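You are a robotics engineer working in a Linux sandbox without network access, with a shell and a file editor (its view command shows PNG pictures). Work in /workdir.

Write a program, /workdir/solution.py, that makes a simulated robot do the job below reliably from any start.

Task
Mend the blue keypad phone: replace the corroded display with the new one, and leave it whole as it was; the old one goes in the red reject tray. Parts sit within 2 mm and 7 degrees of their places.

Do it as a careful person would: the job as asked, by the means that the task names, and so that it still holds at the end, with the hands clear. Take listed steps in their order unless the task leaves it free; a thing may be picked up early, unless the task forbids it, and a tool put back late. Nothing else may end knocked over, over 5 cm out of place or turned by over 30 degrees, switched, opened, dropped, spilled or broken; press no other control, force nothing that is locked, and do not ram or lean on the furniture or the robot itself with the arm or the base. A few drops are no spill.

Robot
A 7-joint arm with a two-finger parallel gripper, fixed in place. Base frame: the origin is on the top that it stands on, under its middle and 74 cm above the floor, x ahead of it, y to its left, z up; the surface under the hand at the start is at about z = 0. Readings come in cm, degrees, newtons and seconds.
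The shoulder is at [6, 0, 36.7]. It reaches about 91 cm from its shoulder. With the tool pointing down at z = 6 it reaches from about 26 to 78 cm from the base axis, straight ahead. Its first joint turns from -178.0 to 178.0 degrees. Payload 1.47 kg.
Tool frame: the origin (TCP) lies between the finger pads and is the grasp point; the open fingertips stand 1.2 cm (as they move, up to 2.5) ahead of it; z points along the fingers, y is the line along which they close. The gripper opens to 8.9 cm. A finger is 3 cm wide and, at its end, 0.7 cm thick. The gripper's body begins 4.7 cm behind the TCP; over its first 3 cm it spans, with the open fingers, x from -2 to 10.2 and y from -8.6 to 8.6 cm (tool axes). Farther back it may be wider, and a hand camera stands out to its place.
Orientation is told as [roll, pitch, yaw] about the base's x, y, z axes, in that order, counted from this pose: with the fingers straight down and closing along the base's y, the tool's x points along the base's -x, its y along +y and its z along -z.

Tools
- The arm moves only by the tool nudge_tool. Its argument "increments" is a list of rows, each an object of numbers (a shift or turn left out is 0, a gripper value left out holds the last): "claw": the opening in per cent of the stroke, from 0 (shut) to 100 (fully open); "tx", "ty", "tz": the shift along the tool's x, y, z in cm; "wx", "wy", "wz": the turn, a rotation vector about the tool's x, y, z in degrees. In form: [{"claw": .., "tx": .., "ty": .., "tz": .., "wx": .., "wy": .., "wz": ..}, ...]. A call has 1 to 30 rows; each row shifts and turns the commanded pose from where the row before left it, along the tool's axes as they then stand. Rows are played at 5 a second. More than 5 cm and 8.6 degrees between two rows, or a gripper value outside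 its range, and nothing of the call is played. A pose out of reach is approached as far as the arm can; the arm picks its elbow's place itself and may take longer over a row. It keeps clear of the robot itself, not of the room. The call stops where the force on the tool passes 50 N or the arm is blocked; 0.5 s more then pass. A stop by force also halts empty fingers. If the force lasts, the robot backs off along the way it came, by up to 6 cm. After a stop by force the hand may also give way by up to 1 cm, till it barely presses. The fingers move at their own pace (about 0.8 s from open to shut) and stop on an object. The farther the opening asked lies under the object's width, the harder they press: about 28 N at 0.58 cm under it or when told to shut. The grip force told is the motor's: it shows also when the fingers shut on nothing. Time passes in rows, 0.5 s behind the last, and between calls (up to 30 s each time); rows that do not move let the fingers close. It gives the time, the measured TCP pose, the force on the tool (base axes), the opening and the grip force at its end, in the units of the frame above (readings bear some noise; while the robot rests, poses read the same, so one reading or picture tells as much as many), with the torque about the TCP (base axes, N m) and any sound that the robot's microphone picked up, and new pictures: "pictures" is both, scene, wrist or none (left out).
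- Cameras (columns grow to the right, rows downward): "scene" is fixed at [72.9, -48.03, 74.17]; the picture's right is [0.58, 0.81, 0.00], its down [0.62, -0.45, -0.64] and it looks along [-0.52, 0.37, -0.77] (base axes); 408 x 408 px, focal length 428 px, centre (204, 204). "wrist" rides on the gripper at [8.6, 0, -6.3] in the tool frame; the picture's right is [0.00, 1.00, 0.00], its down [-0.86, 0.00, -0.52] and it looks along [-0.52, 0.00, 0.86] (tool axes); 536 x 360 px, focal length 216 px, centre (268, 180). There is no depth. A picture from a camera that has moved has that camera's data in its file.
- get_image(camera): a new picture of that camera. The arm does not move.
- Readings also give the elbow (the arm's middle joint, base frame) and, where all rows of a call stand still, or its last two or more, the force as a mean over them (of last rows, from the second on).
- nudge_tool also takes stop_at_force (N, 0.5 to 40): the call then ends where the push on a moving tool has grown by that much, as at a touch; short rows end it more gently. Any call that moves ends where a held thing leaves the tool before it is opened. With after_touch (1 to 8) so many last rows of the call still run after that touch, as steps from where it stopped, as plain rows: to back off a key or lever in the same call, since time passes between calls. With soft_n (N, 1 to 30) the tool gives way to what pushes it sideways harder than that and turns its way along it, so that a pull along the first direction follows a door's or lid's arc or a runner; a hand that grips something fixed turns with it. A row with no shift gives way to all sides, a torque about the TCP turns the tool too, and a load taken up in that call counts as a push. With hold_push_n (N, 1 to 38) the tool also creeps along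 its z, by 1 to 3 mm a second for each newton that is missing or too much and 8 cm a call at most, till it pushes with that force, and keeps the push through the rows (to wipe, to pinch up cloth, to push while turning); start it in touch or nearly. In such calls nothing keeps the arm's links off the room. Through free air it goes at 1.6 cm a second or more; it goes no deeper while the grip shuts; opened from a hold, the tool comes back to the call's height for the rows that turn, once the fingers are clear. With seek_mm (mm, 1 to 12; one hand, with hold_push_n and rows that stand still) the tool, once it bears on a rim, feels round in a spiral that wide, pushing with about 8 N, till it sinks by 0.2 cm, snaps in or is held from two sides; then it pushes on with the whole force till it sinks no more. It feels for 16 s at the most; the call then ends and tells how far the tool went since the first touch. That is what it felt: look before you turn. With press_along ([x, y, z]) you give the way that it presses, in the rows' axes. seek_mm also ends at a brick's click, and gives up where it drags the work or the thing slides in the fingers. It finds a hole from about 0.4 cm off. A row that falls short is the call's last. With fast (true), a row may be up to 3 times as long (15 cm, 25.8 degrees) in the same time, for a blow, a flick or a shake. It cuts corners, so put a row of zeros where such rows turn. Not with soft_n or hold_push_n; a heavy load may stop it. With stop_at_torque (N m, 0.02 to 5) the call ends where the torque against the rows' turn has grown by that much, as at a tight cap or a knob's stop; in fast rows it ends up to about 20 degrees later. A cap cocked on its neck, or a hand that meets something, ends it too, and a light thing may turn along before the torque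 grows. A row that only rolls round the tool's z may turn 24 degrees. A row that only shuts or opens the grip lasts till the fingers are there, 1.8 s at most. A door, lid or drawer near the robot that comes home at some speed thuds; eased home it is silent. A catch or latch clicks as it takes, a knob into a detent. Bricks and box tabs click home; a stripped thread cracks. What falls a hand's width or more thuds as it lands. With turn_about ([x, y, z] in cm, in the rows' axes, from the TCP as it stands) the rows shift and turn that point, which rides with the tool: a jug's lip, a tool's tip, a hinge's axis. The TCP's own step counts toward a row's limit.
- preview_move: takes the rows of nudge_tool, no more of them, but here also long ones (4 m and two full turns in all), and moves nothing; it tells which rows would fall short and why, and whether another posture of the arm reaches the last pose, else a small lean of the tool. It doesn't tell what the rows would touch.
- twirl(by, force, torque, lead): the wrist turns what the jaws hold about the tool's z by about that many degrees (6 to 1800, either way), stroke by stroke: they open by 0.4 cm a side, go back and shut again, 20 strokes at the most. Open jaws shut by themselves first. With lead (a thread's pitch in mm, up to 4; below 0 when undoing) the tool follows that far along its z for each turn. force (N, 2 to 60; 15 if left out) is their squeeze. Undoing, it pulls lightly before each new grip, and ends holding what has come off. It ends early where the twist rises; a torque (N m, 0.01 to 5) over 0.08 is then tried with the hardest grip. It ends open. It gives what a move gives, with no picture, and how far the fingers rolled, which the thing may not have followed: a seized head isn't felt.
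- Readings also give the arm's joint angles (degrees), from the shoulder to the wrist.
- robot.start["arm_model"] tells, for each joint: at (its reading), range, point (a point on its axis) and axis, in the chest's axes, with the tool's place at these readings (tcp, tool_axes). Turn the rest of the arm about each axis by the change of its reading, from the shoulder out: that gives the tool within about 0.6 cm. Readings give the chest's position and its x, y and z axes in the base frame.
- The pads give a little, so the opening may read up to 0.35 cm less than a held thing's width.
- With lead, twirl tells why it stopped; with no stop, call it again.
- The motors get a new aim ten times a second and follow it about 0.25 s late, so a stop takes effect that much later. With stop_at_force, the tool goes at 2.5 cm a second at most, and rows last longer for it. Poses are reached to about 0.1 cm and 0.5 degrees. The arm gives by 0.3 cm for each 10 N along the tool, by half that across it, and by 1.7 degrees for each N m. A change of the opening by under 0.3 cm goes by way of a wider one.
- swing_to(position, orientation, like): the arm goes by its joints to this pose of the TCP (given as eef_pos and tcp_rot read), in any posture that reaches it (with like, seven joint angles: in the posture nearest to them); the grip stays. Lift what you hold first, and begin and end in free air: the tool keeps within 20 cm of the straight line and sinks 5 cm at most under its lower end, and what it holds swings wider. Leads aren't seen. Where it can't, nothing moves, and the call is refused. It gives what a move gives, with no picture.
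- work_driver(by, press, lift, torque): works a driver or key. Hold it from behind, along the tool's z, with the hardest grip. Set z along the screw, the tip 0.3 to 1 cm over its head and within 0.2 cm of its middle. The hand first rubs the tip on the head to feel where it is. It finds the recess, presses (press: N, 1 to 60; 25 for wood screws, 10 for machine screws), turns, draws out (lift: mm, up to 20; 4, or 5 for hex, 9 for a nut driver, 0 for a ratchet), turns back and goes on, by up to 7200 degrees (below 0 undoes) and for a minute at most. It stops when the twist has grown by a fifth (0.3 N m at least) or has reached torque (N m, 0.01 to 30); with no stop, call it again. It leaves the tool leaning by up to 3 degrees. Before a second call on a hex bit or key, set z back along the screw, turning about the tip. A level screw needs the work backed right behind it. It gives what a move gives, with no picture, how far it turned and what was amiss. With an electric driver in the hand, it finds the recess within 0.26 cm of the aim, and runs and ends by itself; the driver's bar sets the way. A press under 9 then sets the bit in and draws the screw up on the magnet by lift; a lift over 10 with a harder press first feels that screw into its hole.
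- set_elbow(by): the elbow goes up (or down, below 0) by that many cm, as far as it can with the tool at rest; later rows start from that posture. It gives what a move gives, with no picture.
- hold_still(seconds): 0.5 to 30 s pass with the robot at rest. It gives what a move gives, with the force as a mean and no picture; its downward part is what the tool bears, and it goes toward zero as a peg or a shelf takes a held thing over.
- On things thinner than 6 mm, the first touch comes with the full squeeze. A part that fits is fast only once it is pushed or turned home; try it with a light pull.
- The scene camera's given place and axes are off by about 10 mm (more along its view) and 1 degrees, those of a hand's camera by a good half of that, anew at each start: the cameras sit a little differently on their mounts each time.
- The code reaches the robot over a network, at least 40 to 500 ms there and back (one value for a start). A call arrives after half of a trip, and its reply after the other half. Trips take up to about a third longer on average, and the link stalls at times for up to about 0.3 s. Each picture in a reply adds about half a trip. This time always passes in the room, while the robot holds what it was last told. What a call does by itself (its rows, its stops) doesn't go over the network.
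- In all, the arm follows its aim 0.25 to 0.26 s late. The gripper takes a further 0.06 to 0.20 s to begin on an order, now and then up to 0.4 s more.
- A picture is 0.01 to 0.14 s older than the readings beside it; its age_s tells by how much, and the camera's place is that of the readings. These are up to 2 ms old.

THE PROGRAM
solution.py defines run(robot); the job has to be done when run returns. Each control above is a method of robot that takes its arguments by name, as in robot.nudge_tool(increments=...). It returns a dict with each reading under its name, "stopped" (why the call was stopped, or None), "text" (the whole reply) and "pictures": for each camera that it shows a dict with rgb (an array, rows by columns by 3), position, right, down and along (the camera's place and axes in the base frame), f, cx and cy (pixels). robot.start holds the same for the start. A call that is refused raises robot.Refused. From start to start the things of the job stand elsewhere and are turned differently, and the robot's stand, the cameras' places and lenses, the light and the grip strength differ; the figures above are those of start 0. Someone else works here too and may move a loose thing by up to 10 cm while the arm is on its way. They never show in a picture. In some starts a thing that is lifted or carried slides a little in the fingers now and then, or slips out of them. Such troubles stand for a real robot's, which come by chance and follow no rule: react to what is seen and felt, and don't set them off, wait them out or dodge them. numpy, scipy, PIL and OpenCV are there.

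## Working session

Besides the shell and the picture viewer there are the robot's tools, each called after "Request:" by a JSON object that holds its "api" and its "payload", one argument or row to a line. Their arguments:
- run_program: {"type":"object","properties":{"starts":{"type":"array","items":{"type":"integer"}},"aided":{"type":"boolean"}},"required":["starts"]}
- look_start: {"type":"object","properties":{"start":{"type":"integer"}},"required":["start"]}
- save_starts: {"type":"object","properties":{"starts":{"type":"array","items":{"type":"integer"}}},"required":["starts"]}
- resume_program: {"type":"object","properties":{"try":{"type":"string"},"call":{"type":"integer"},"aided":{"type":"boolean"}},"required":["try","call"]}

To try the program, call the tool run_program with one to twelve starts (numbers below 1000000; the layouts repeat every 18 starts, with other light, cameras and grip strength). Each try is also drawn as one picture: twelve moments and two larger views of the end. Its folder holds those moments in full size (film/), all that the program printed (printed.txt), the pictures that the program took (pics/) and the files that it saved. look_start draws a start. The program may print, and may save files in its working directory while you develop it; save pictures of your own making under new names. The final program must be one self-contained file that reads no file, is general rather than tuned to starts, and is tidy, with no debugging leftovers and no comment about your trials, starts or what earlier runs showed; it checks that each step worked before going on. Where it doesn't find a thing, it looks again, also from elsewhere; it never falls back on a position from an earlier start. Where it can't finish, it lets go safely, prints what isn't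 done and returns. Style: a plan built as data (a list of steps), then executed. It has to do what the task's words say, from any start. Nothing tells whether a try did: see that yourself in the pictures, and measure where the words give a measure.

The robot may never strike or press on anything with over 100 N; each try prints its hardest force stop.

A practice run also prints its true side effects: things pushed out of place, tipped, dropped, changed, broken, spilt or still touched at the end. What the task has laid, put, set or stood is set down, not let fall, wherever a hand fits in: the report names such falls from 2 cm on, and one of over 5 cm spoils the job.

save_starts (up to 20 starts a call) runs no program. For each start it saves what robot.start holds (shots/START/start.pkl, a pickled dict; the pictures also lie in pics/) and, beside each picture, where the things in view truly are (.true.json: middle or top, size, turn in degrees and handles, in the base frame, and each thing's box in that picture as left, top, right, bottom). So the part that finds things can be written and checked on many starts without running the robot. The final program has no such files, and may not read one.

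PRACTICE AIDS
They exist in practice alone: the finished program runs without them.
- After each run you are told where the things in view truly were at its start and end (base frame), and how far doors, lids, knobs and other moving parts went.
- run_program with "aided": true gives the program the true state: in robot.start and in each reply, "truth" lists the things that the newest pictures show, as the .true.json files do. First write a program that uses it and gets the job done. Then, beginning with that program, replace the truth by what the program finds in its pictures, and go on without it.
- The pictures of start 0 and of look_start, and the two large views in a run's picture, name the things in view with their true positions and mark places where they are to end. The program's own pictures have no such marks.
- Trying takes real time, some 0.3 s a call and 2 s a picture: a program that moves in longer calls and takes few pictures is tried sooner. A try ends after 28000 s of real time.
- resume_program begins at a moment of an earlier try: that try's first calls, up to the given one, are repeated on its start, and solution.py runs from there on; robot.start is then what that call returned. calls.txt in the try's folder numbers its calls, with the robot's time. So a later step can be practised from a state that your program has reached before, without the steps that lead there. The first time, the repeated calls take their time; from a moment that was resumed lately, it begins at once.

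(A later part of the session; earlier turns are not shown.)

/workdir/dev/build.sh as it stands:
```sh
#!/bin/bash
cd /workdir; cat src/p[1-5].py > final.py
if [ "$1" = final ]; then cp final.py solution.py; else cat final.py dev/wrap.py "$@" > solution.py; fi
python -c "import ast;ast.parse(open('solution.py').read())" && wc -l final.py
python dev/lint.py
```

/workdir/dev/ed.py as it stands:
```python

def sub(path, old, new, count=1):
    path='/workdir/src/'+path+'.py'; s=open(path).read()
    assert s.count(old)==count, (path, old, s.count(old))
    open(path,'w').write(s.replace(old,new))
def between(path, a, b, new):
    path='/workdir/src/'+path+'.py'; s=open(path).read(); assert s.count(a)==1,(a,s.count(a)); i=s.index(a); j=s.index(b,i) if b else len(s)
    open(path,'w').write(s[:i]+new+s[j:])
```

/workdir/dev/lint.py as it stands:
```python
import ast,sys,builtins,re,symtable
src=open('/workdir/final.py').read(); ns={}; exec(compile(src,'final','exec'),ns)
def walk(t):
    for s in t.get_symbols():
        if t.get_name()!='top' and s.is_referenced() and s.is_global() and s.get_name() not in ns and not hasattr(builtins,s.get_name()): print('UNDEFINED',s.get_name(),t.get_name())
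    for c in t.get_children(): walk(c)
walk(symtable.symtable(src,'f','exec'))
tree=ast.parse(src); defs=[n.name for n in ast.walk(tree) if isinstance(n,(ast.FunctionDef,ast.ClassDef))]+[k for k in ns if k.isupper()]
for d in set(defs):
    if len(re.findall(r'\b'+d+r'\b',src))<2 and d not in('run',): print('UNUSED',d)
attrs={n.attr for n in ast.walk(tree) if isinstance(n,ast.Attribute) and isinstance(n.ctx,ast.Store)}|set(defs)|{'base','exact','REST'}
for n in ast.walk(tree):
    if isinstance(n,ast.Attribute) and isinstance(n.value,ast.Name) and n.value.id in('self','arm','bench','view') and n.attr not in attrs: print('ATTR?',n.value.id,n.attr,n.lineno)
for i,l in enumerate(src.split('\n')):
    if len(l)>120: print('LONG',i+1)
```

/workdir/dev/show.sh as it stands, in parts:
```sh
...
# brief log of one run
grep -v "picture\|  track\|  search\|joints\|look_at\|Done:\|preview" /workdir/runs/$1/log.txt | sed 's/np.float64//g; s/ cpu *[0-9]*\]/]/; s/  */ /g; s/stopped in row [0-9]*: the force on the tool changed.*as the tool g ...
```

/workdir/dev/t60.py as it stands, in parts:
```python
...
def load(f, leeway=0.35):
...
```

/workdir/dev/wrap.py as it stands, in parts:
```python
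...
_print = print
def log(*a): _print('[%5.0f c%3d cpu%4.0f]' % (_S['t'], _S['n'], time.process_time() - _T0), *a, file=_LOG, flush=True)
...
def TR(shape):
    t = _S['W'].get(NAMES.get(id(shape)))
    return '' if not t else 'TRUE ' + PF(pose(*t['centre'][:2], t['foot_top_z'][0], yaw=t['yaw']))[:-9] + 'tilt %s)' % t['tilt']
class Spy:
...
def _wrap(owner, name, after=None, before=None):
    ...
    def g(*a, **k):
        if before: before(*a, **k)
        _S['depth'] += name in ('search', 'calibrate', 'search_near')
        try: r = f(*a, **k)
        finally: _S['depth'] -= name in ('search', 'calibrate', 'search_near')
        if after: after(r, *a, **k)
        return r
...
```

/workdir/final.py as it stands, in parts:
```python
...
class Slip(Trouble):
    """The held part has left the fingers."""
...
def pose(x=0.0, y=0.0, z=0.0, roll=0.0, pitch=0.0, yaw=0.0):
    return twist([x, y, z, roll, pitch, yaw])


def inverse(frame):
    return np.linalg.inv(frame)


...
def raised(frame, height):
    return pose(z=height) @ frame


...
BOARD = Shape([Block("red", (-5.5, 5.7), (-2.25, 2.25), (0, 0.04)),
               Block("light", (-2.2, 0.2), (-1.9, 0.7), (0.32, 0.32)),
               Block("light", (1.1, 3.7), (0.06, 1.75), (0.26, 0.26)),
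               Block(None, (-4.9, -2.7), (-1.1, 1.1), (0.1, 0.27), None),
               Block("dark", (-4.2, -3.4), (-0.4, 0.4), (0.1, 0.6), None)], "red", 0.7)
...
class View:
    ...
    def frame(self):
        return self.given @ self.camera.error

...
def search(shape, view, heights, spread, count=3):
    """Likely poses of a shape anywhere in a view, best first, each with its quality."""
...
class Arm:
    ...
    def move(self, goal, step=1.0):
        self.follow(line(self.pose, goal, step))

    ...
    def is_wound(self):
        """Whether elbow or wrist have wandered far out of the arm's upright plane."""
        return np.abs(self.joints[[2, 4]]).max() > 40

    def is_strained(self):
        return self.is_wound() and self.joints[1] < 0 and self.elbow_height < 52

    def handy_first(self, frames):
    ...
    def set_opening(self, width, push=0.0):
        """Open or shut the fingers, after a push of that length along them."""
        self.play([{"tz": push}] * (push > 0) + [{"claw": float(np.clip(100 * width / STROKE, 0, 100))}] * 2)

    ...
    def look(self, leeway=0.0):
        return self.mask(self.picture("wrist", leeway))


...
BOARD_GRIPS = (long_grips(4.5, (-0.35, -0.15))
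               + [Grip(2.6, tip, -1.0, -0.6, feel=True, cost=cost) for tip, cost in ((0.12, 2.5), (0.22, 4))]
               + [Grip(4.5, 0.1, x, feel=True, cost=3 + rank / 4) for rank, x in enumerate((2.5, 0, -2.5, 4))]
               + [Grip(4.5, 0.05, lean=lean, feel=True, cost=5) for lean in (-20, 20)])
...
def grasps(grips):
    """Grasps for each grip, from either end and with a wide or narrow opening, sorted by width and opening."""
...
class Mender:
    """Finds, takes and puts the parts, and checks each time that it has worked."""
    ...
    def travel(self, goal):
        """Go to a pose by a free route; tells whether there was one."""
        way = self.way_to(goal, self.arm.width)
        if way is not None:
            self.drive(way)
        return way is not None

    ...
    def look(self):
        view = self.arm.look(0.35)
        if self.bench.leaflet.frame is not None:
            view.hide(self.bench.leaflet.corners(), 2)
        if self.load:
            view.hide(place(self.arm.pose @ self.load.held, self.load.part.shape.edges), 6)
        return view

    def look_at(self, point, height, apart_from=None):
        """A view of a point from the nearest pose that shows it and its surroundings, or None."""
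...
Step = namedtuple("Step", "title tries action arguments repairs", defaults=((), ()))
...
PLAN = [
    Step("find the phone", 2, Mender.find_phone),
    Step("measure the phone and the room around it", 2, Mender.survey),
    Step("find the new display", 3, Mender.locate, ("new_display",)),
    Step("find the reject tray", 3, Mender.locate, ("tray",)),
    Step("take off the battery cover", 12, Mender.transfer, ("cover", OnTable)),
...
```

```bash
cd /workdir && python - <<'E'
import glob,re,numpy as np
mx=[]
for f in glob.glob('/workdir/runs/08[3-5]*/log.txt')+glob.glob('/workdir/runs/07*/log.txt'):
    for l in open(f):
        m=re.search(r'joints \[(.*)\]',l)
        if m:
            j=np.array(m.group(1).split(),float)
            if max(abs(j[2]),abs(j[4]))>40 and j[1]>0: mx.append((j[1],f.split('/')[-2],j))
mx.sort(key=lambda t:-t[0]); print(len(mx))
for t in mx[:8]: print(t)
E
cat > dev/drop5.py <<'E'

# practice only: let the board go just over its pins, a little askew, then see whether the recovery copes
_D = dict(n=0, k=0)
_carry = Mender.carry
def carry(m, target):
    part = m.load.part
    if _D['n'] and part is m.bench.board:
        _D['n'] -= 1; _D['k'] += 1
        rng = np.random.default_rng(int(abs(m.scene_view.frame[0, 3]) * 1000) + _D['k'])
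        spot = m.bench.phone.frame @ pose(rng.uniform(-0.3, 0.3), rng.choice([-1, 1]) * rng.uniform(0.15, 0.7), 3.4, yaw=rng.uniform(-2, 2))
        over = m.bench.over(raised(spot, -0.9) @ inverse(m.load.held), m.load)
        if over is not None and m.travel(over):
            m.arm.move(spot @ inverse(m.load.held), 0.4)
            m.arm.set_opening(m.load.grasp.opening)
            m.look(); log('DROPPED', TR(BOARD))
            raise Slip('practice drop')
    return _carry(m, target)
Mender.carry = carry
def print(*a):
    log('PRINT', *a)
    if not a[0].startswith('Done') and 'practice' not in a[0]: _print(*a)
_wrap(Bench, 'depth_left', lambda r, b, p, g: log('    depth left', r))
def arm_it(m):
    _D['n'] = 3
    if _NOCAN: m.bench.board.grasps = grasps([g._replace(cost=g.cost + 3) if g.width < 3 else g for g in BOARD_GRIPS])
def tell(m):
    m.look_at(m.bench.phone.frame[:3, 3], 10); t = _S['W']['keypad']; _print('KEYPAD', (inverse(m.bench.phone.frame) @ [*t['centre'], 1])[:3], t['tilt'])
_NOCAN = True
PLAN[6:] = [Step('arm', 1, arm_it), PLAN[6]._replace(tries=20), Step('tell', 1, tell)]
E
dev/build.sh dev/drop5.py
```

```text
145
(np.float64(51.0), '084_start310', array([  90.,   51., -110.,  161.,   58.,   59.,  -42.]))
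(np.float64(51.0), '084_start301', array([ 63.,  51.,  44.,  98., -44.,  50.,  36.]))
(np.float64(50.0), '084_start308', array([-140.,   50.,   59.,  140.,  -49.,   36.,  -86.]))
(np.float64(49.0), '083_start10', array([ -28.,   49.,   52.,  137.,  -13.,   27., -105.]))
(np.float64(47.0), '073_start182', array([-138.,   47.,   58.,  141.,  -46.,   34.,  -88.]))
(np.float64(45.0), '083_start9', array([137.,  45., -57., 148., -38.,  -4., -60.]))
(np.float64(43.0), '073_start172', array([ 154.,   43., -128.,  140.,   34.,   74.,  -30.]))
(np.float64(43.0), '079_start6', array([ 156.,   43., -129.,  140.,   34.,   73.,  -30.]))
1917 final.py
```

Request:
{"api": "run_program", "payload": {
  "starts": [412,413,414,415,407,405],
  "aided": true
}}

```text
start 412: the program ran to its end; ended at 348 s after 261 calls; force stops 0; side effects: none; picture: runs/092_start412/film.png
truly, at the start (base frame, cm): new display middle [56.5, 7.8, 1.6], turned -32.0 degrees; phone fascia middle [35.0, 10.0, 2.2], turned 0.0 degrees; grey inner housing middle [35.0, 10.0, 2.7], turned 0.0 degrees; blue battery cover middle [35.0, 10.0, 3.7], turned 0.0 degrees; tray top [16.5, 14.2, 0.4], turned 15.0 degrees; leaflet middle [35.0, 32.4, 13.3], turned 0.0 degrees; small parts board middle [56.5, 7.8, 0.7], turned -32.0 degrees; red reject tray middle [16.5, 14.2, 1.0], turned 15.0 degrees
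truly, at the end (base frame, cm): keypad middle [37.6, 10.0, 2.2], turned 0.0 degrees; new display middle [56.5, 7.8, 1.6], turned -32.0 degrees; red circuit board middle [37.0, -3.5, 2.2], turned 1.0 degrees; round speaker middle [33.1, -3.6, 2.4], turned 0.0 degrees; purple keypad-phone battery middle [36.7, -3.4, 1.7], turned 0.0 degrees; phone fascia middle [35.0, 10.0, 2.2], turned 0.0 degrees; grey inner housing middle [34.9, -3.4, 0.9], turned 1.0 degrees; blue battery cover middle [51.5, -3.6, 0.4], turned 0.0 degrees; corroded display middle [32.0, 10.0, 2.2], turned 0.0 degrees; red reject tray middle [16.5, 14.2, 1.0], turned 15.0 degrees; leaflet middle [35.0, 32.4, 13.3], turned 0.0 degrees; small parts board middle [56.5, 7.8, 0.7], turned -32.0 degrees
Trying again: the fingers did not close on the circuit board.
KEYPAD [2.55 0.03 2.2 ] 0

start 413: the program ran to its end; ended at 342 s after 330 calls; force stops 0; side effects: none; picture: runs/092_start413/film.png
truly, at the start (base frame, cm): new display middle [16.7, -5.6, 1.6], turned -141.0 degrees; phone fascia middle [30.0, -5.0, 2.2], turned 180.0 degrees; grey inner housing middle [30.0, -5.0, 2.7], turned 180.0 degrees; blue battery cover middle [30.0, -5.0, 3.7], turned 180.0 degrees; tray top [52.8, 1.4, 0.4], turned -145.0 degrees; leaflet middle [29.9, -27.0, 13.3], turned 179.0 degrees; red reject tray middle [52.8, 1.4, 1.0], turned -145.0 degrees
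truly, at the end (base frame, cm): keypad middle [27.4, -5.0, 2.2], turned -180.0 degrees; new display middle [16.7, -5.6, 1.6], turned -141.0 degrees; red circuit board middle [29.7, 8.4, 2.2], turned -180.0 degrees; round speaker middle [33.6, 8.4, 2.4], turned 179.0 degrees; phone fascia middle [30.0, -5.0, 2.2], turned 180.0 degrees; grey inner housing middle [31.4, 8.5, 0.9], turned 180.0 degrees; blue battery cover middle [47.9, -11.2, 0.4], turned -180.0 degrees; corroded display middle [33.0, -5.0, 2.2], turned -179.0 degrees; tray top [52.8, 1.4, 0.4], turned -145.0 degrees; small parts board middle [16.6, -5.6, 0.7], turned -141.0 degrees; leaflet middle [29.9, -27.0, 13.3], turned 179.0 degrees; red reject tray middle [52.8, 1.4, 1.0], turned -145.0 degrees
Trying again: the hand did not get where it was sent.
Trying again: the part slipped out of the fingers.
Trying again: the part slipped out of the fingers.
Trying again: the part slipped out of the fingers.
KEYPAD [ 2.55 -0.06  2.2 ] 0

start 414: the program ran to its end; ended at 305 s after 256 calls; force stops 0; side effects: none; picture: runs/092_start414/film.png
truly, at the start (base frame, cm): new display middle [54.2, -9.5, 1.6], turned 17.0 degrees; phone fascia middle [35.0, -10.0, 2.2], turned 0.0 degrees; grey inner housing middle [35.0, -10.0, 2.7], turned 0.0 degrees; blue battery cover middle [35.0, -10.0, 3.7], turned 0.0 degrees; tray top [16.5, -15.5, 0.4], turned -7.0 degrees; red reject tray middle [16.5, -15.5, 1.0], turned -7.0 degrees; small parts board middle [54.2, -9.5, 0.7], turned 17.0 degrees; leaflet middle [36.0, 11.2, 13.3], turned 0.0 degrees
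truly, at the end (base frame, cm): keypad middle [37.6, -10.0, 2.2], turned 0.0 degrees; new display middle [54.2, -9.5, 1.6], turned 17.0 degrees; red circuit board middle [37.2, -23.4, 2.2], turned 0.0 degrees; round speaker middle [33.3, -23.4, 2.4], turned 0.0 degrees; phone fascia middle [35.0, -10.0, 2.2], turned 0.0 degrees; grey inner housing middle [35.2, -23.4, 0.9], turned 0.0 degrees; blue battery cover middle [51.4, -20.4, 0.4], turned 0.0 degrees; corroded display middle [32.0, -10.0, 2.2], turned 0.0 degrees; tray top [16.5, -15.5, 0.4], turned -7.0 degrees; red reject tray middle [16.5, -15.5, 1.0], turned -7.0 degrees; leaflet middle [36.0, 11.2, 13.3], turned 0.0 degrees; small parts board middle [54.2, -9.5, 0.7], turned 17.0 degrees
Trying again: the fingers did not close on the circuit board.
KEYPAD [ 2.62 -0.04  2.2 ] 0

start 415: the program ran to its end; ended at 312 s after 263 calls; force stops 0; side effects: none; picture: runs/092_start415/film.png
truly, at the start (base frame, cm): new display middle [6.0, -16.9, 1.6], turned 163.0 degrees; grey inner housing middle [17.7, -24.7, 2.7], turned 135.0 degrees; blue battery cover middle [17.7, -24.7, 3.7], turned 135.0 degrees; tray top [33.6, -44.7, 0.4], turned 114.0 degrees; red reject tray middle [33.6, -44.7, 1.0], turned 114.0 degrees
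truly, at the end (base frame, cm): keypad middle [15.8, -22.9, 2.2], turned 135.0 degrees; new display middle [6.0, -16.9, 1.6], turned 163.0 degrees; red circuit board middle [23.7, -11.7, 2.2], turned 137.0 degrees; round speaker middle [26.6, -14.3, 2.4], turned 135.0 degrees; purple keypad-phone battery middle [23.7, -11.9, 1.7], turned 135.0 degrees; phone fascia middle [17.7, -24.7, 2.2], turned 135.0 degrees; grey inner housing middle [25.0, -13.1, 0.9], turned 135.0 degrees; blue battery cover middle [33.5, -28.2, 0.4], turned 135.0 degrees; corroded display middle [19.8, -26.8, 2.2], turned 135.0 degrees; tray top [33.6, -44.7, 0.4], turned 114.0 degrees; small parts board middle [6.0, -16.9, 0.7], turned 163.0 degrees; leaflet middle [1.9, -40.6, 13.3], turned 135.0 degrees; red reject tray middle [33.6, -44.7, 1.0], turned 114.0 degrees
Trying again: the part slipped out of the fingers.
KEYPAD [2.58 0.01 2.2 ] 0

start 407: the program ran to its end; ended at 293 s after 267 calls; force stops 0; side effects: none; picture: runs/092_start407/film.png
truly, at the start (base frame, cm): new display middle [12.7, -55.8, 1.6], turned -54.0 degrees; phone fascia middle [10.0, -35.0, 2.2], turned -90.0 degrees; grey inner housing middle [10.0, -35.0, 2.7], turned -90.0 degrees; blue battery cover middle [10.0, -35.0, 3.7], turned -90.0 degrees; tray top [12.3, -18.6, 0.4], turned -115.0 degrees; small parts board middle [12.7, -55.8, 0.7], turned -54.0 degrees; leaflet middle [32.2, -36.1, 13.3], turned -90.0 degrees; red reject tray middle [12.3, -18.6, 1.0], turned -115.0 degrees
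truly, at the end (base frame, cm): keypad middle [10.0, -37.6, 2.2], turned -90.0 degrees; new display middle [12.7, -55.8, 1.6], turned -54.0 degrees; red circuit board middle [-3.7, -36.9, 2.2], turned -91.0 degrees; round speaker middle [-3.7, -33.0, 2.4], turned -92.0 degrees; purple keypad-phone battery middle [-3.7, -36.7, 1.7], turned -90.0 degrees; phone fascia middle [10.0, -35.0, 2.2], turned -90.0 degrees; grey inner housing middle [-3.7, -34.9, 0.9], turned -90.0 degrees; blue battery cover middle [-0.7, -51.5, 0.4], turned -90.0 degrees; corroded display middle [10.0, -32.0, 2.2], turned -90.0 degrees; tray top [12.3, -18.6, 0.4], turned -115.0 degrees; red reject tray middle [12.3, -18.6, 1.0], turned -115.0 degrees; leaflet middle [32.2, -36.1, 13.3], turned -90.0 degrees; small parts board middle [12.7, -55.8, 0.7], turned -54.0 degrees
Trying again: the part slipped out of the fingers.
KEYPAD [2.65 0.03 2.2 ] 0

start 405: the program ran to its end; ended at 392 s after 356 calls; force stops 0; side effects: none; picture: runs/092_start405/film.png
truly, at the start (base frame, cm): new display middle [24.3, -4.7, 1.6], turned -125.0 degrees; phone fascia middle [24.7, 17.7, 2.2], turned -135.0 degrees; grey inner housing middle [24.7, 17.7, 2.7], turned -135.0 degrees; blue battery cover middle [24.7, 17.7, 3.7], turned -135.0 degrees; tray top [34.0, 34.5, 0.4], turned -135.0 degrees; leaflet middle [48.8, 11.6, 13.3], turned -134.0 degrees; red reject tray middle [34.0, 34.5, 1.0], turned -135.0 degrees
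truly, at the end (base frame, cm): keypad middle [22.9, 15.8, 2.2], turned -135.0 degrees; new display middle [24.3, -4.7, 1.6], turned -125.0 degrees; red circuit board middle [14.7, 27.1, 2.2], turned -134.0 degrees; round speaker middle [17.5, 29.9, 2.4], turned -138.0 degrees; purple keypad-phone battery middle [14.8, 27.2, 1.7], turned -135.0 degrees; phone fascia middle [24.7, 17.7, 2.2], turned -135.0 degrees; grey inner housing middle [16.1, 28.4, 0.9], turned -135.0 degrees; blue battery cover middle [39.6, 26.2, 0.4], turned -135.0 degrees; corroded display middle [26.9, 19.8, 2.2], turned -135.0 degrees; tray top [34.0, 34.5, 0.4], turned -135.0 degrees; red reject tray middle [34.0, 34.5, 1.0], turned -135.0 degrees; small parts board middle [24.3, -4.7, 0.7], turned -125.0 degrees; leaflet middle [48.8, 11.6, 13.3], turned -134.0 degrees
Trying again: the fingers did not close on the circuit board.
Trying again: the fingers did not close on the circuit board.
Trying again: the fingers did not close on the circuit board.
Trying again: the part slipped out of the fingers.
KEYPAD [2.63 0.09 2.2 ] 0
```

```bash
cd /workdir; for r in 413 405; do echo "## $r"; sed -n '/Done: arm/,$p' runs/092_start$r/log.txt | grep -E "DROPPED|choose|depth left|feel|EVENT|Trying|opening|noted circ" | sed 's/np.float64//g; s/ cpu *[0-9]*\]/]/; s/  */ /g; s/; the commanded pose is now the measured one//' | cut -c1-170; done
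```

```text
## 413
[ 199 c162] choose circuit board OnBase ((4.5, -0.35, 0, 0, False, 0, 0, False, 0.0, 0), 5.5, 'psi 12', 'OnBase')
[ 202 c165] noted circuit board (-0.04 -0.09 2.50 yaw 0.1 tilt 0.0) TRUE (0.05 -0.06 2.50 yaw -0.1 tilt 0)
[ 206 c167] feel False F 2.5 miss [ 0.15 0.04 -0.1 ] None
[ 211 c173] opening 3.9 4.5
[ 217 c179] DROPPED TRUE (0.36 0.54 2.50 yaw -0.1 tilt 3)
[ 219 c181] PRINT Trying again: practice drop.
[ 227 c189] noted circuit board (0.33 0.57 2.50 yaw -0.1 tilt 0.0) TRUE (0.36 0.54 2.50 yaw -0.1 tilt 3)
[ 230 c190] choose circuit board OnBase ((4.5, 0.1, 2.5, 0, False, 0, 0, True, 3.0, 0), 5.5, 'psi 15', 'OnBase')
[ 235 c195] noted circuit board (0.31 0.56 2.50 yaw 0.1 tilt 0.0) TRUE (0.36 0.54 2.50 yaw -0.1 tilt 3)
[ 236 c196] depth left 0.1
[ 239 c197] feel False F 2.5 miss [-0.07 0.1 -0.17] None
[ 240 c198] opening 3.9 4.45
[ 247 c204] DROPPED TRUE (-0.05 -0.56 2.40 yaw -1.1 tilt 3)
[ 249 c206] PRINT Trying again: practice drop.
[ 257 c214] noted circuit board (-0.03 -0.56 2.50 yaw -1.7 tilt 0.0) TRUE (-0.05 -0.56 2.40 yaw -1.1 tilt 3)
[ 260 c215] choose circuit board OnBase ((4.5, 0.1, 2.5, 0, False, 0, 0, True, 3.0, 0), 5.5, 'psi 10', 'OnBase')
[ 265 c220] noted circuit board (-0.02 -0.52 2.50 yaw -1.5 tilt 0.0) TRUE (-0.05 -0.56 2.40 yaw -1.1 tilt 3)
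[ 266 c221] depth left 0.1
[ 269 c222] feel False F 2.5 miss [-0.06 -0.14 -0.11] None
[ 270 c223] opening 3.9 4.54
[ 277 c229] DROPPED TRUE (-0.14 0.64 2.50 yaw 2.9 tilt 3)
[ 279 c231] PRINT Trying again: practice drop.
[ 287 c239] noted circuit board (-0.13 0.60 2.50 yaw 2.5 tilt 0.0) TRUE (-0.14 0.64 2.50 yaw 2.9 tilt 3)
[ 290 c240] choose circuit board OnBase ((4.5, 0.1, 2.5, 0, False, 0, 0, True, 3.0, 0), 5.5, 'psi 18', 'OnBase')
[ 295 c245] noted circuit board (-0.14 0.64 2.50 yaw 2.6 tilt 0.0) TRUE (-0.14 0.64 2.50 yaw 2.9 tilt 3)
[ 296 c246] depth left 0.1
[ 298 c247] feel False F 2.5 miss [ 0.07 -0.02 -0.12] None
[ 300 c248] opening 3.9 4.49
[ 302 c249] EVENT stopped in row 6: the held thing left the tool []
[ 304 c251] PRINT Trying again: the part slipped out of the fingers.
[ 312 c259] noted circuit board (-0.03 0.36 2.50 yaw 1.9 tilt 0.0) TRUE (-0.05 0.34 2.50 yaw 1.9 tilt 3)
[ 315 c260] choose circuit board OnBase ((4.5, 0.1, 2.5, 0, False, 0, 0, True, 3.0, 0), 5.5, 'psi 16', 'OnBase')
[ 320 c265] noted circuit board (-0.03 0.38 2.50 yaw 2.0 tilt 0.0) TRUE (-0.05 0.34 2.50 yaw 1.9 tilt 3)
[ 321 c266] depth left 0.1
[ 324 c267] feel False F 2.5 miss [-0.21 0.14 -0.13] None
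[ 325 c268] opening 3.9 4.5
[ 335 c274] feel True F 2.5 miss [-0.07 0.01 -0.05] (0.33 -13.48 1.95 yaw -0.2 tilt 0.1)
[ 338 c277] noted circuit board (0.19 -13.44 2.00 yaw 0.2 tilt 0.0) TRUE (0.22 -13.46 2.00 yaw -0.1 tilt 0)
## 405
[ 169 c132] choose circuit board OnBase ((4.5, -0.35, 0, 0, False, 0, 0, False, 0.0, 0), 5.5, 'psi 2', 'OnBase')
[ 172 c135] noted circuit board (0.00 0.07 2.50 yaw 0.2 tilt 0.0) TRUE (0.09 0.10 2.50 yaw -0.2 tilt 0)
[ 175 c137] feel False F 2.5 miss [-0.14 0.05 0.09] None
[ 178 c140] opening 3.9 4.52
[ 185 c146] DROPPED TRUE (0.30 0.31 2.50 yaw -1.2 tilt 3)
[ 186 c148] PRINT Trying again: practice drop.
[ 197 c157] noted circuit board (0.20 0.27 2.80 yaw -0.8 tilt 3.8) TRUE (0.30 0.31 2.50 yaw -1.2 tilt 3)
[ 200 c158] choose circuit board OnBase ((4.5, 0.1, 2.5, 0, False, 0, 0, True, 3.0, 0), 5.5, 'psi 1', 'OnBase')
[ 205 c163] noted circuit board (0.18 0.26 2.82 yaw -0.9 tilt 3.0) TRUE (0.30 0.31 2.50 yaw -1.2 tilt 3)
[ 207 c164] depth left 0.30000000000000004
[ 210 c165] feel False F 2.5 miss [ 0.1 -0.04 -0.23] None
[ 214 c168] PRINT Trying again: the fingers did not close on the circuit board.
[ 223 c177] noted circuit board (0.14 0.30 2.81 yaw -2.0 tilt 3.7) TRUE (0.23 0.38 2.50 yaw -2.2 tilt 3)
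[ 227 c178] choose circuit board OnBase ((4.5, 0.1, 2.5, 0, False, 0, 0, True, 3.0, 0), 5.5, 'psi 0', 'OnBase')
[ 232 c183] noted circuit board (0.11 0.29 2.84 yaw -2.0 tilt 3.0) TRUE (0.23 0.38 2.50 yaw -2.2 tilt 3)
[ 233 c184] depth left 0.35000000000000003
[ 237 c185] feel False F 2.5 miss [ 0.08 0.04 -0.41] None
[ 238 c186] opening 3.9 4.48
[ 245 c192] DROPPED TRUE (0.08 -0.18 2.40 yaw 2.8 tilt 4)
[ 247 c194] PRINT Trying again: practice drop.
[ 265 c209] noted circuit board (-0.00 -0.25 2.50 yaw 2.9 tilt 0.0) TRUE (0.08 -0.18 2.40 yaw 2.8 tilt 4)
[ 268 c210] choose circuit board OnBase ((4.5, 0.1, 2.5, 0, False, 0, 0, True, 3.0, 0), 5.5, 'psi 5', 'OnBase')
[ 273 c215] noted circuit board (0.01 -0.23 2.50 yaw 2.7 tilt 0.0) TRUE (0.08 -0.18 2.40 yaw 2.8 tilt 4)
[ 274 c216] depth left 0.1
[ 277 c217] feel False F 2.5 miss [ 0.07 -0.02 -0.12] None
[ 282 c220] PRINT Trying again: the fingers did not close on the circuit board.
[ 292 c229] noted circuit board (-0.05 -0.44 2.50 yaw 4.6 tilt 0.0) TRUE (0.01 -0.39 2.40 yaw 4.8 tilt 4)
[ 295 c230] choose circuit board OnBase ((4.5, 0.1, 2.5, 0, False, 0, 0, True, 3.0, 0), 5.5, 'psi 6', 'OnBase')
[ 300 c235] noted circuit board (-0.11 -0.42 2.50 yaw 4.5 tilt 0.0) TRUE (0.01 -0.39 2.40 yaw 4.8 tilt 4)
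[ 301 c236] depth left 0.1
[ 304 c237] feel False F 2.5 miss [-0.01 -0.1 -0.1 ] None
[ 308 c240] PRINT Trying again: the fingers did not close on the circuit board.
[ 318 c249] noted circuit board (-0.09 -0.87 2.50 yaw 8.8 tilt 0.0) TRUE (0.01 -0.82 2.50 yaw 8.8 tilt 0)
[ 322 c250] choose circuit board OnBase ((2.6, 0.12, -1.0, -0.6, False, 0, 0, True, 5.5, 0), 3.6, 'psi 7', 'OnBase')
[ 327 c255] noted circuit board (-0.10 -0.87 2.50 yaw 8.8 tilt 0.0) TRUE (0.01 -0.82 2.50 yaw 8.8 tilt 0)
[ 328 c256] depth left 0.1
[ 330 c257] feel False F 2.5 miss [-0.02 -0.14 -0.03] None
[ 332 c258] opening 2.0 2.65
[ 338 c262] EVENT stopped in row 2: the held thing left the tool []
[ 340 c264] PRINT Trying again: the part slipped out of the fingers.
[ 352 c276] noted circuit board (-0.19 -0.05 2.50 yaw -1.6 tilt 0.0) TRUE (-0.13 -0.11 2.40 yaw -2.2 tilt 3)
[ 364 c285] choose circuit board OnBase ((4.5, -0.35, 0, 0, False, 0, 0, False, 0.0, 0), 5.5, 'psi 0', 'OnBase')
[ 368 c289] noted circuit board (-0.11 -0.09 2.50 yaw -1.4 tilt 0.0) TRUE (-0.13 -0.11 2.40 yaw -2.2 tilt 3)
[ 371 c291] feel False F 2.5 miss [0.08 0.07 0.04] None
[ 377 c296] opening 3.9 4.48
[ 386 c301] feel True F 2.5 miss [ 0.06 0.02 -0.02] (0.39 -13.63 1.98 yaw 0.4 tilt 0.1)
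[ 389 c304] noted circuit board (0.34 -13.67 2.00 yaw 0.5 tilt 0.0) TRUE (0.39 -13.69 2.00 yaw 0.8 tilt 0)
```

```bash
cd /workdir && grep -B9 -A5 "did not get where" runs/092_start413/log.txt | sed 's/np.float64//g; s/ cpu *[0-9]*\]/]/; s/  */ /g' | cut -c1-220; cat > /tmp/e.py <<'E'
from ed import *
sub('p3', '''        return self.is_wound() and self.joints[1] < 0 and self.elbow_height < 52
''', '''        return self.is_wound() and self.elbow_height < (52 if self.joints[1] < 0 else 45)
''')
E
cd dev && PYTHONPATH=. python /tmp/e.py
```

```text
[ 76 c 67] track red reject tray 2 q 1.19 (-22.81 -6.34 -0.13 yaw 35.5 tilt 1.0) from (-22.81 -6.34 -0.13 yaw 35.5 tilt 0.8) TRUE (-22.86 -6.40 0.00 yaw 34.9 tilt 0)
[ 76 c 67] track red reject tray 2 q 1.19 (-22.81 -6.33 -0.12 yaw 35.5 tilt 1.1) from (-22.81 -6.34 -0.13 yaw 35.5 tilt 1.0) TRUE (-22.86 -6.40 0.00 yaw 34.9 tilt 0)
[ 76 c 67] track red reject tray 2 q 1.19 (-22.82 -6.33 -0.12 yaw 35.5 tilt 1.2) from (-22.81 -6.33 -0.12 yaw 35.5 tilt 1.1) TRUE (-22.86 -6.40 0.00 yaw 34.9 tilt 0)
[ 76 c 67] track red reject tray 2 q 1.19 (-22.85 -6.37 -0.10 yaw 35.7 tilt 0.4) from (-22.82 -6.33 0.00 yaw 35.5 tilt 0.0) TRUE (-22.86 -6.40 0.00 yaw 34.9 tilt 0)
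[ 76 c 67] noted reject tray (-22.88 -6.42 0.00 yaw 35.6 tilt 0.0) TRUE (-22.86 -6.40 0.00 yaw 34.9 tilt 0)
[ 76 c 67] PRINT Done: find the reject tray.
[ 78 c 68] choose battery cover OnTable ((5.6, 0.1, 0, 0, False, 0, 0, False, 0.0, 0), 6.6, 'psi 12', 'OnTable')
[ 83 c 72] EVENT stopped in row 1: the arm was blocked (arm near the robot's body); the commanded pose is now the measured one []
[ 86 c 74] worked free [-11.7 30.18 13.81 0.12 -0.08 9.7 ] [-56. -11. 48. 163. 19. 26. -23.]
[ 86 c 74] PRINT Trying again: the hand did not get where it was sent.
[ 87 c 75] ELBOW [-56. -11. 48. 163. 19. 26. -23.] 66.04 -> [-56. -11. 48. 163. 19. 26. -23.] [8.21, 3.78, 66.04] [-0.02 -0.01 0.03]
[ 90 c 78] joints [-54. -33. 37. 142. 21. 67. -18.]
[ 92 c 79] swing [-12. 0. 0. 160. 0. 20. 0.] [-12. -26. -0. 142. -0. 63. 0.] 
[ 92 c 79] choose battery cover OnTable ((5.6, 0.1, 0, 0, False, 0, 0, False, 0.0, 0), 6.6, 'psi 12', 'OnTable')
[ 96 c 82] joints [ -9. -2. -4. 174. -1. 8. -12.]
```

```bash
cd /workdir && dev/build.sh final && cp solution.py dev/final_v14.py && rm -rf dev/src_v14 && cp -r src dev/src_v14 && diff dev/final_v13.py solution.py; grep -n -E "open\(|pickle|truth|import " solution.py
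```

```text
1917 final.py
731c731,733
<         if self.play(self.rows(frames)) or distance(self.pose, frames[-1]) > 0.8:
---
>         stopped = self.play(self.rows(frames))
>         miss = offset(frames[-1], self.pose)
>         if stopped or np.linalg.norm(miss[:3]) > 0.8 or np.linalg.norm(miss[3:]) > 4:
798a801,806
>     def station(self):
>         """The tool's polar station, with its turn counted the way that the last joint has turned."""
>         station = polar(self.pose)
>         station[5] -= 360 * round((station[5] + self.joints[6]) / 360)
>         return station
> 
804c812
<         return self.is_wound() and self.joints[1] < 0 and self.elbow_height < 52
---
>         return self.is_wound() and self.elbow_height < (52 if self.joints[1] < 0 else 45)
1022a1031,1037
>     def depth_left(self, part, grasp):
>         """How far beyond a grasp the fingers may feel their way without then closing on something else as well."""
>         depths = np.linspace(0, 0.4, 9)
>         tools = part.frame @ grasp.frame @ twist(np.outer(depths[:-1], [0, 0, 1, 0, 0, 0]))
>         pinching = self.has_room(tools, part, grasp.opening) & ~self.has_room(tools, part, grasp.grip.width)
>         return depths[np.argmax([*pinching, True])]
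> 
1430c1445
<         """Go above a point, higher than anything on the bench, with the arm straight and the camera outward."""
---
>         """Go high above a point.  There, away from the walls, straighten the arm and turn the camera outward."""
1431a1447
>         up = np.r_[start[0], max(start[1], 31), max(start[2], 32), start[3:]]
1433c1449,1450
<         self.drive(legs([start, np.r_[start[0], max(start[1], 31), max(start[2], 32), start[3:]]]))
---
>         with contextlib.suppress(Blocked):
>             self.drive(legs([start, up, np.r_[over[:2], up[2:]]]))
1435,1436c1452
<             up = polar(arm.pose)
<             self.drive(legs([up, np.r_[over[:2], up[2:]], over]))
---
>             self.drive(legs([arm.station(), over]))
1553c1569,1572
<         touched = arm.reach_in(tool) if part.lies_flat() and not grip.feel else arm.feel(tool, tool[:3, 2], 0.4)
---
>         if part.lies_flat() and not grip.feel:
>             touched = arm.reach_in(tool)
>         else:
>             touched = arm.feel(tool, tool[:3, 2], self.bench.depth_left(part, grasp))
6:import contextlib
7:import itertools
8:from collections import namedtuple
10:import cv2
11:import numpy as np
12:from scipy.optimize import least_squares
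13:from scipy.spatial.transform import Rotation
```

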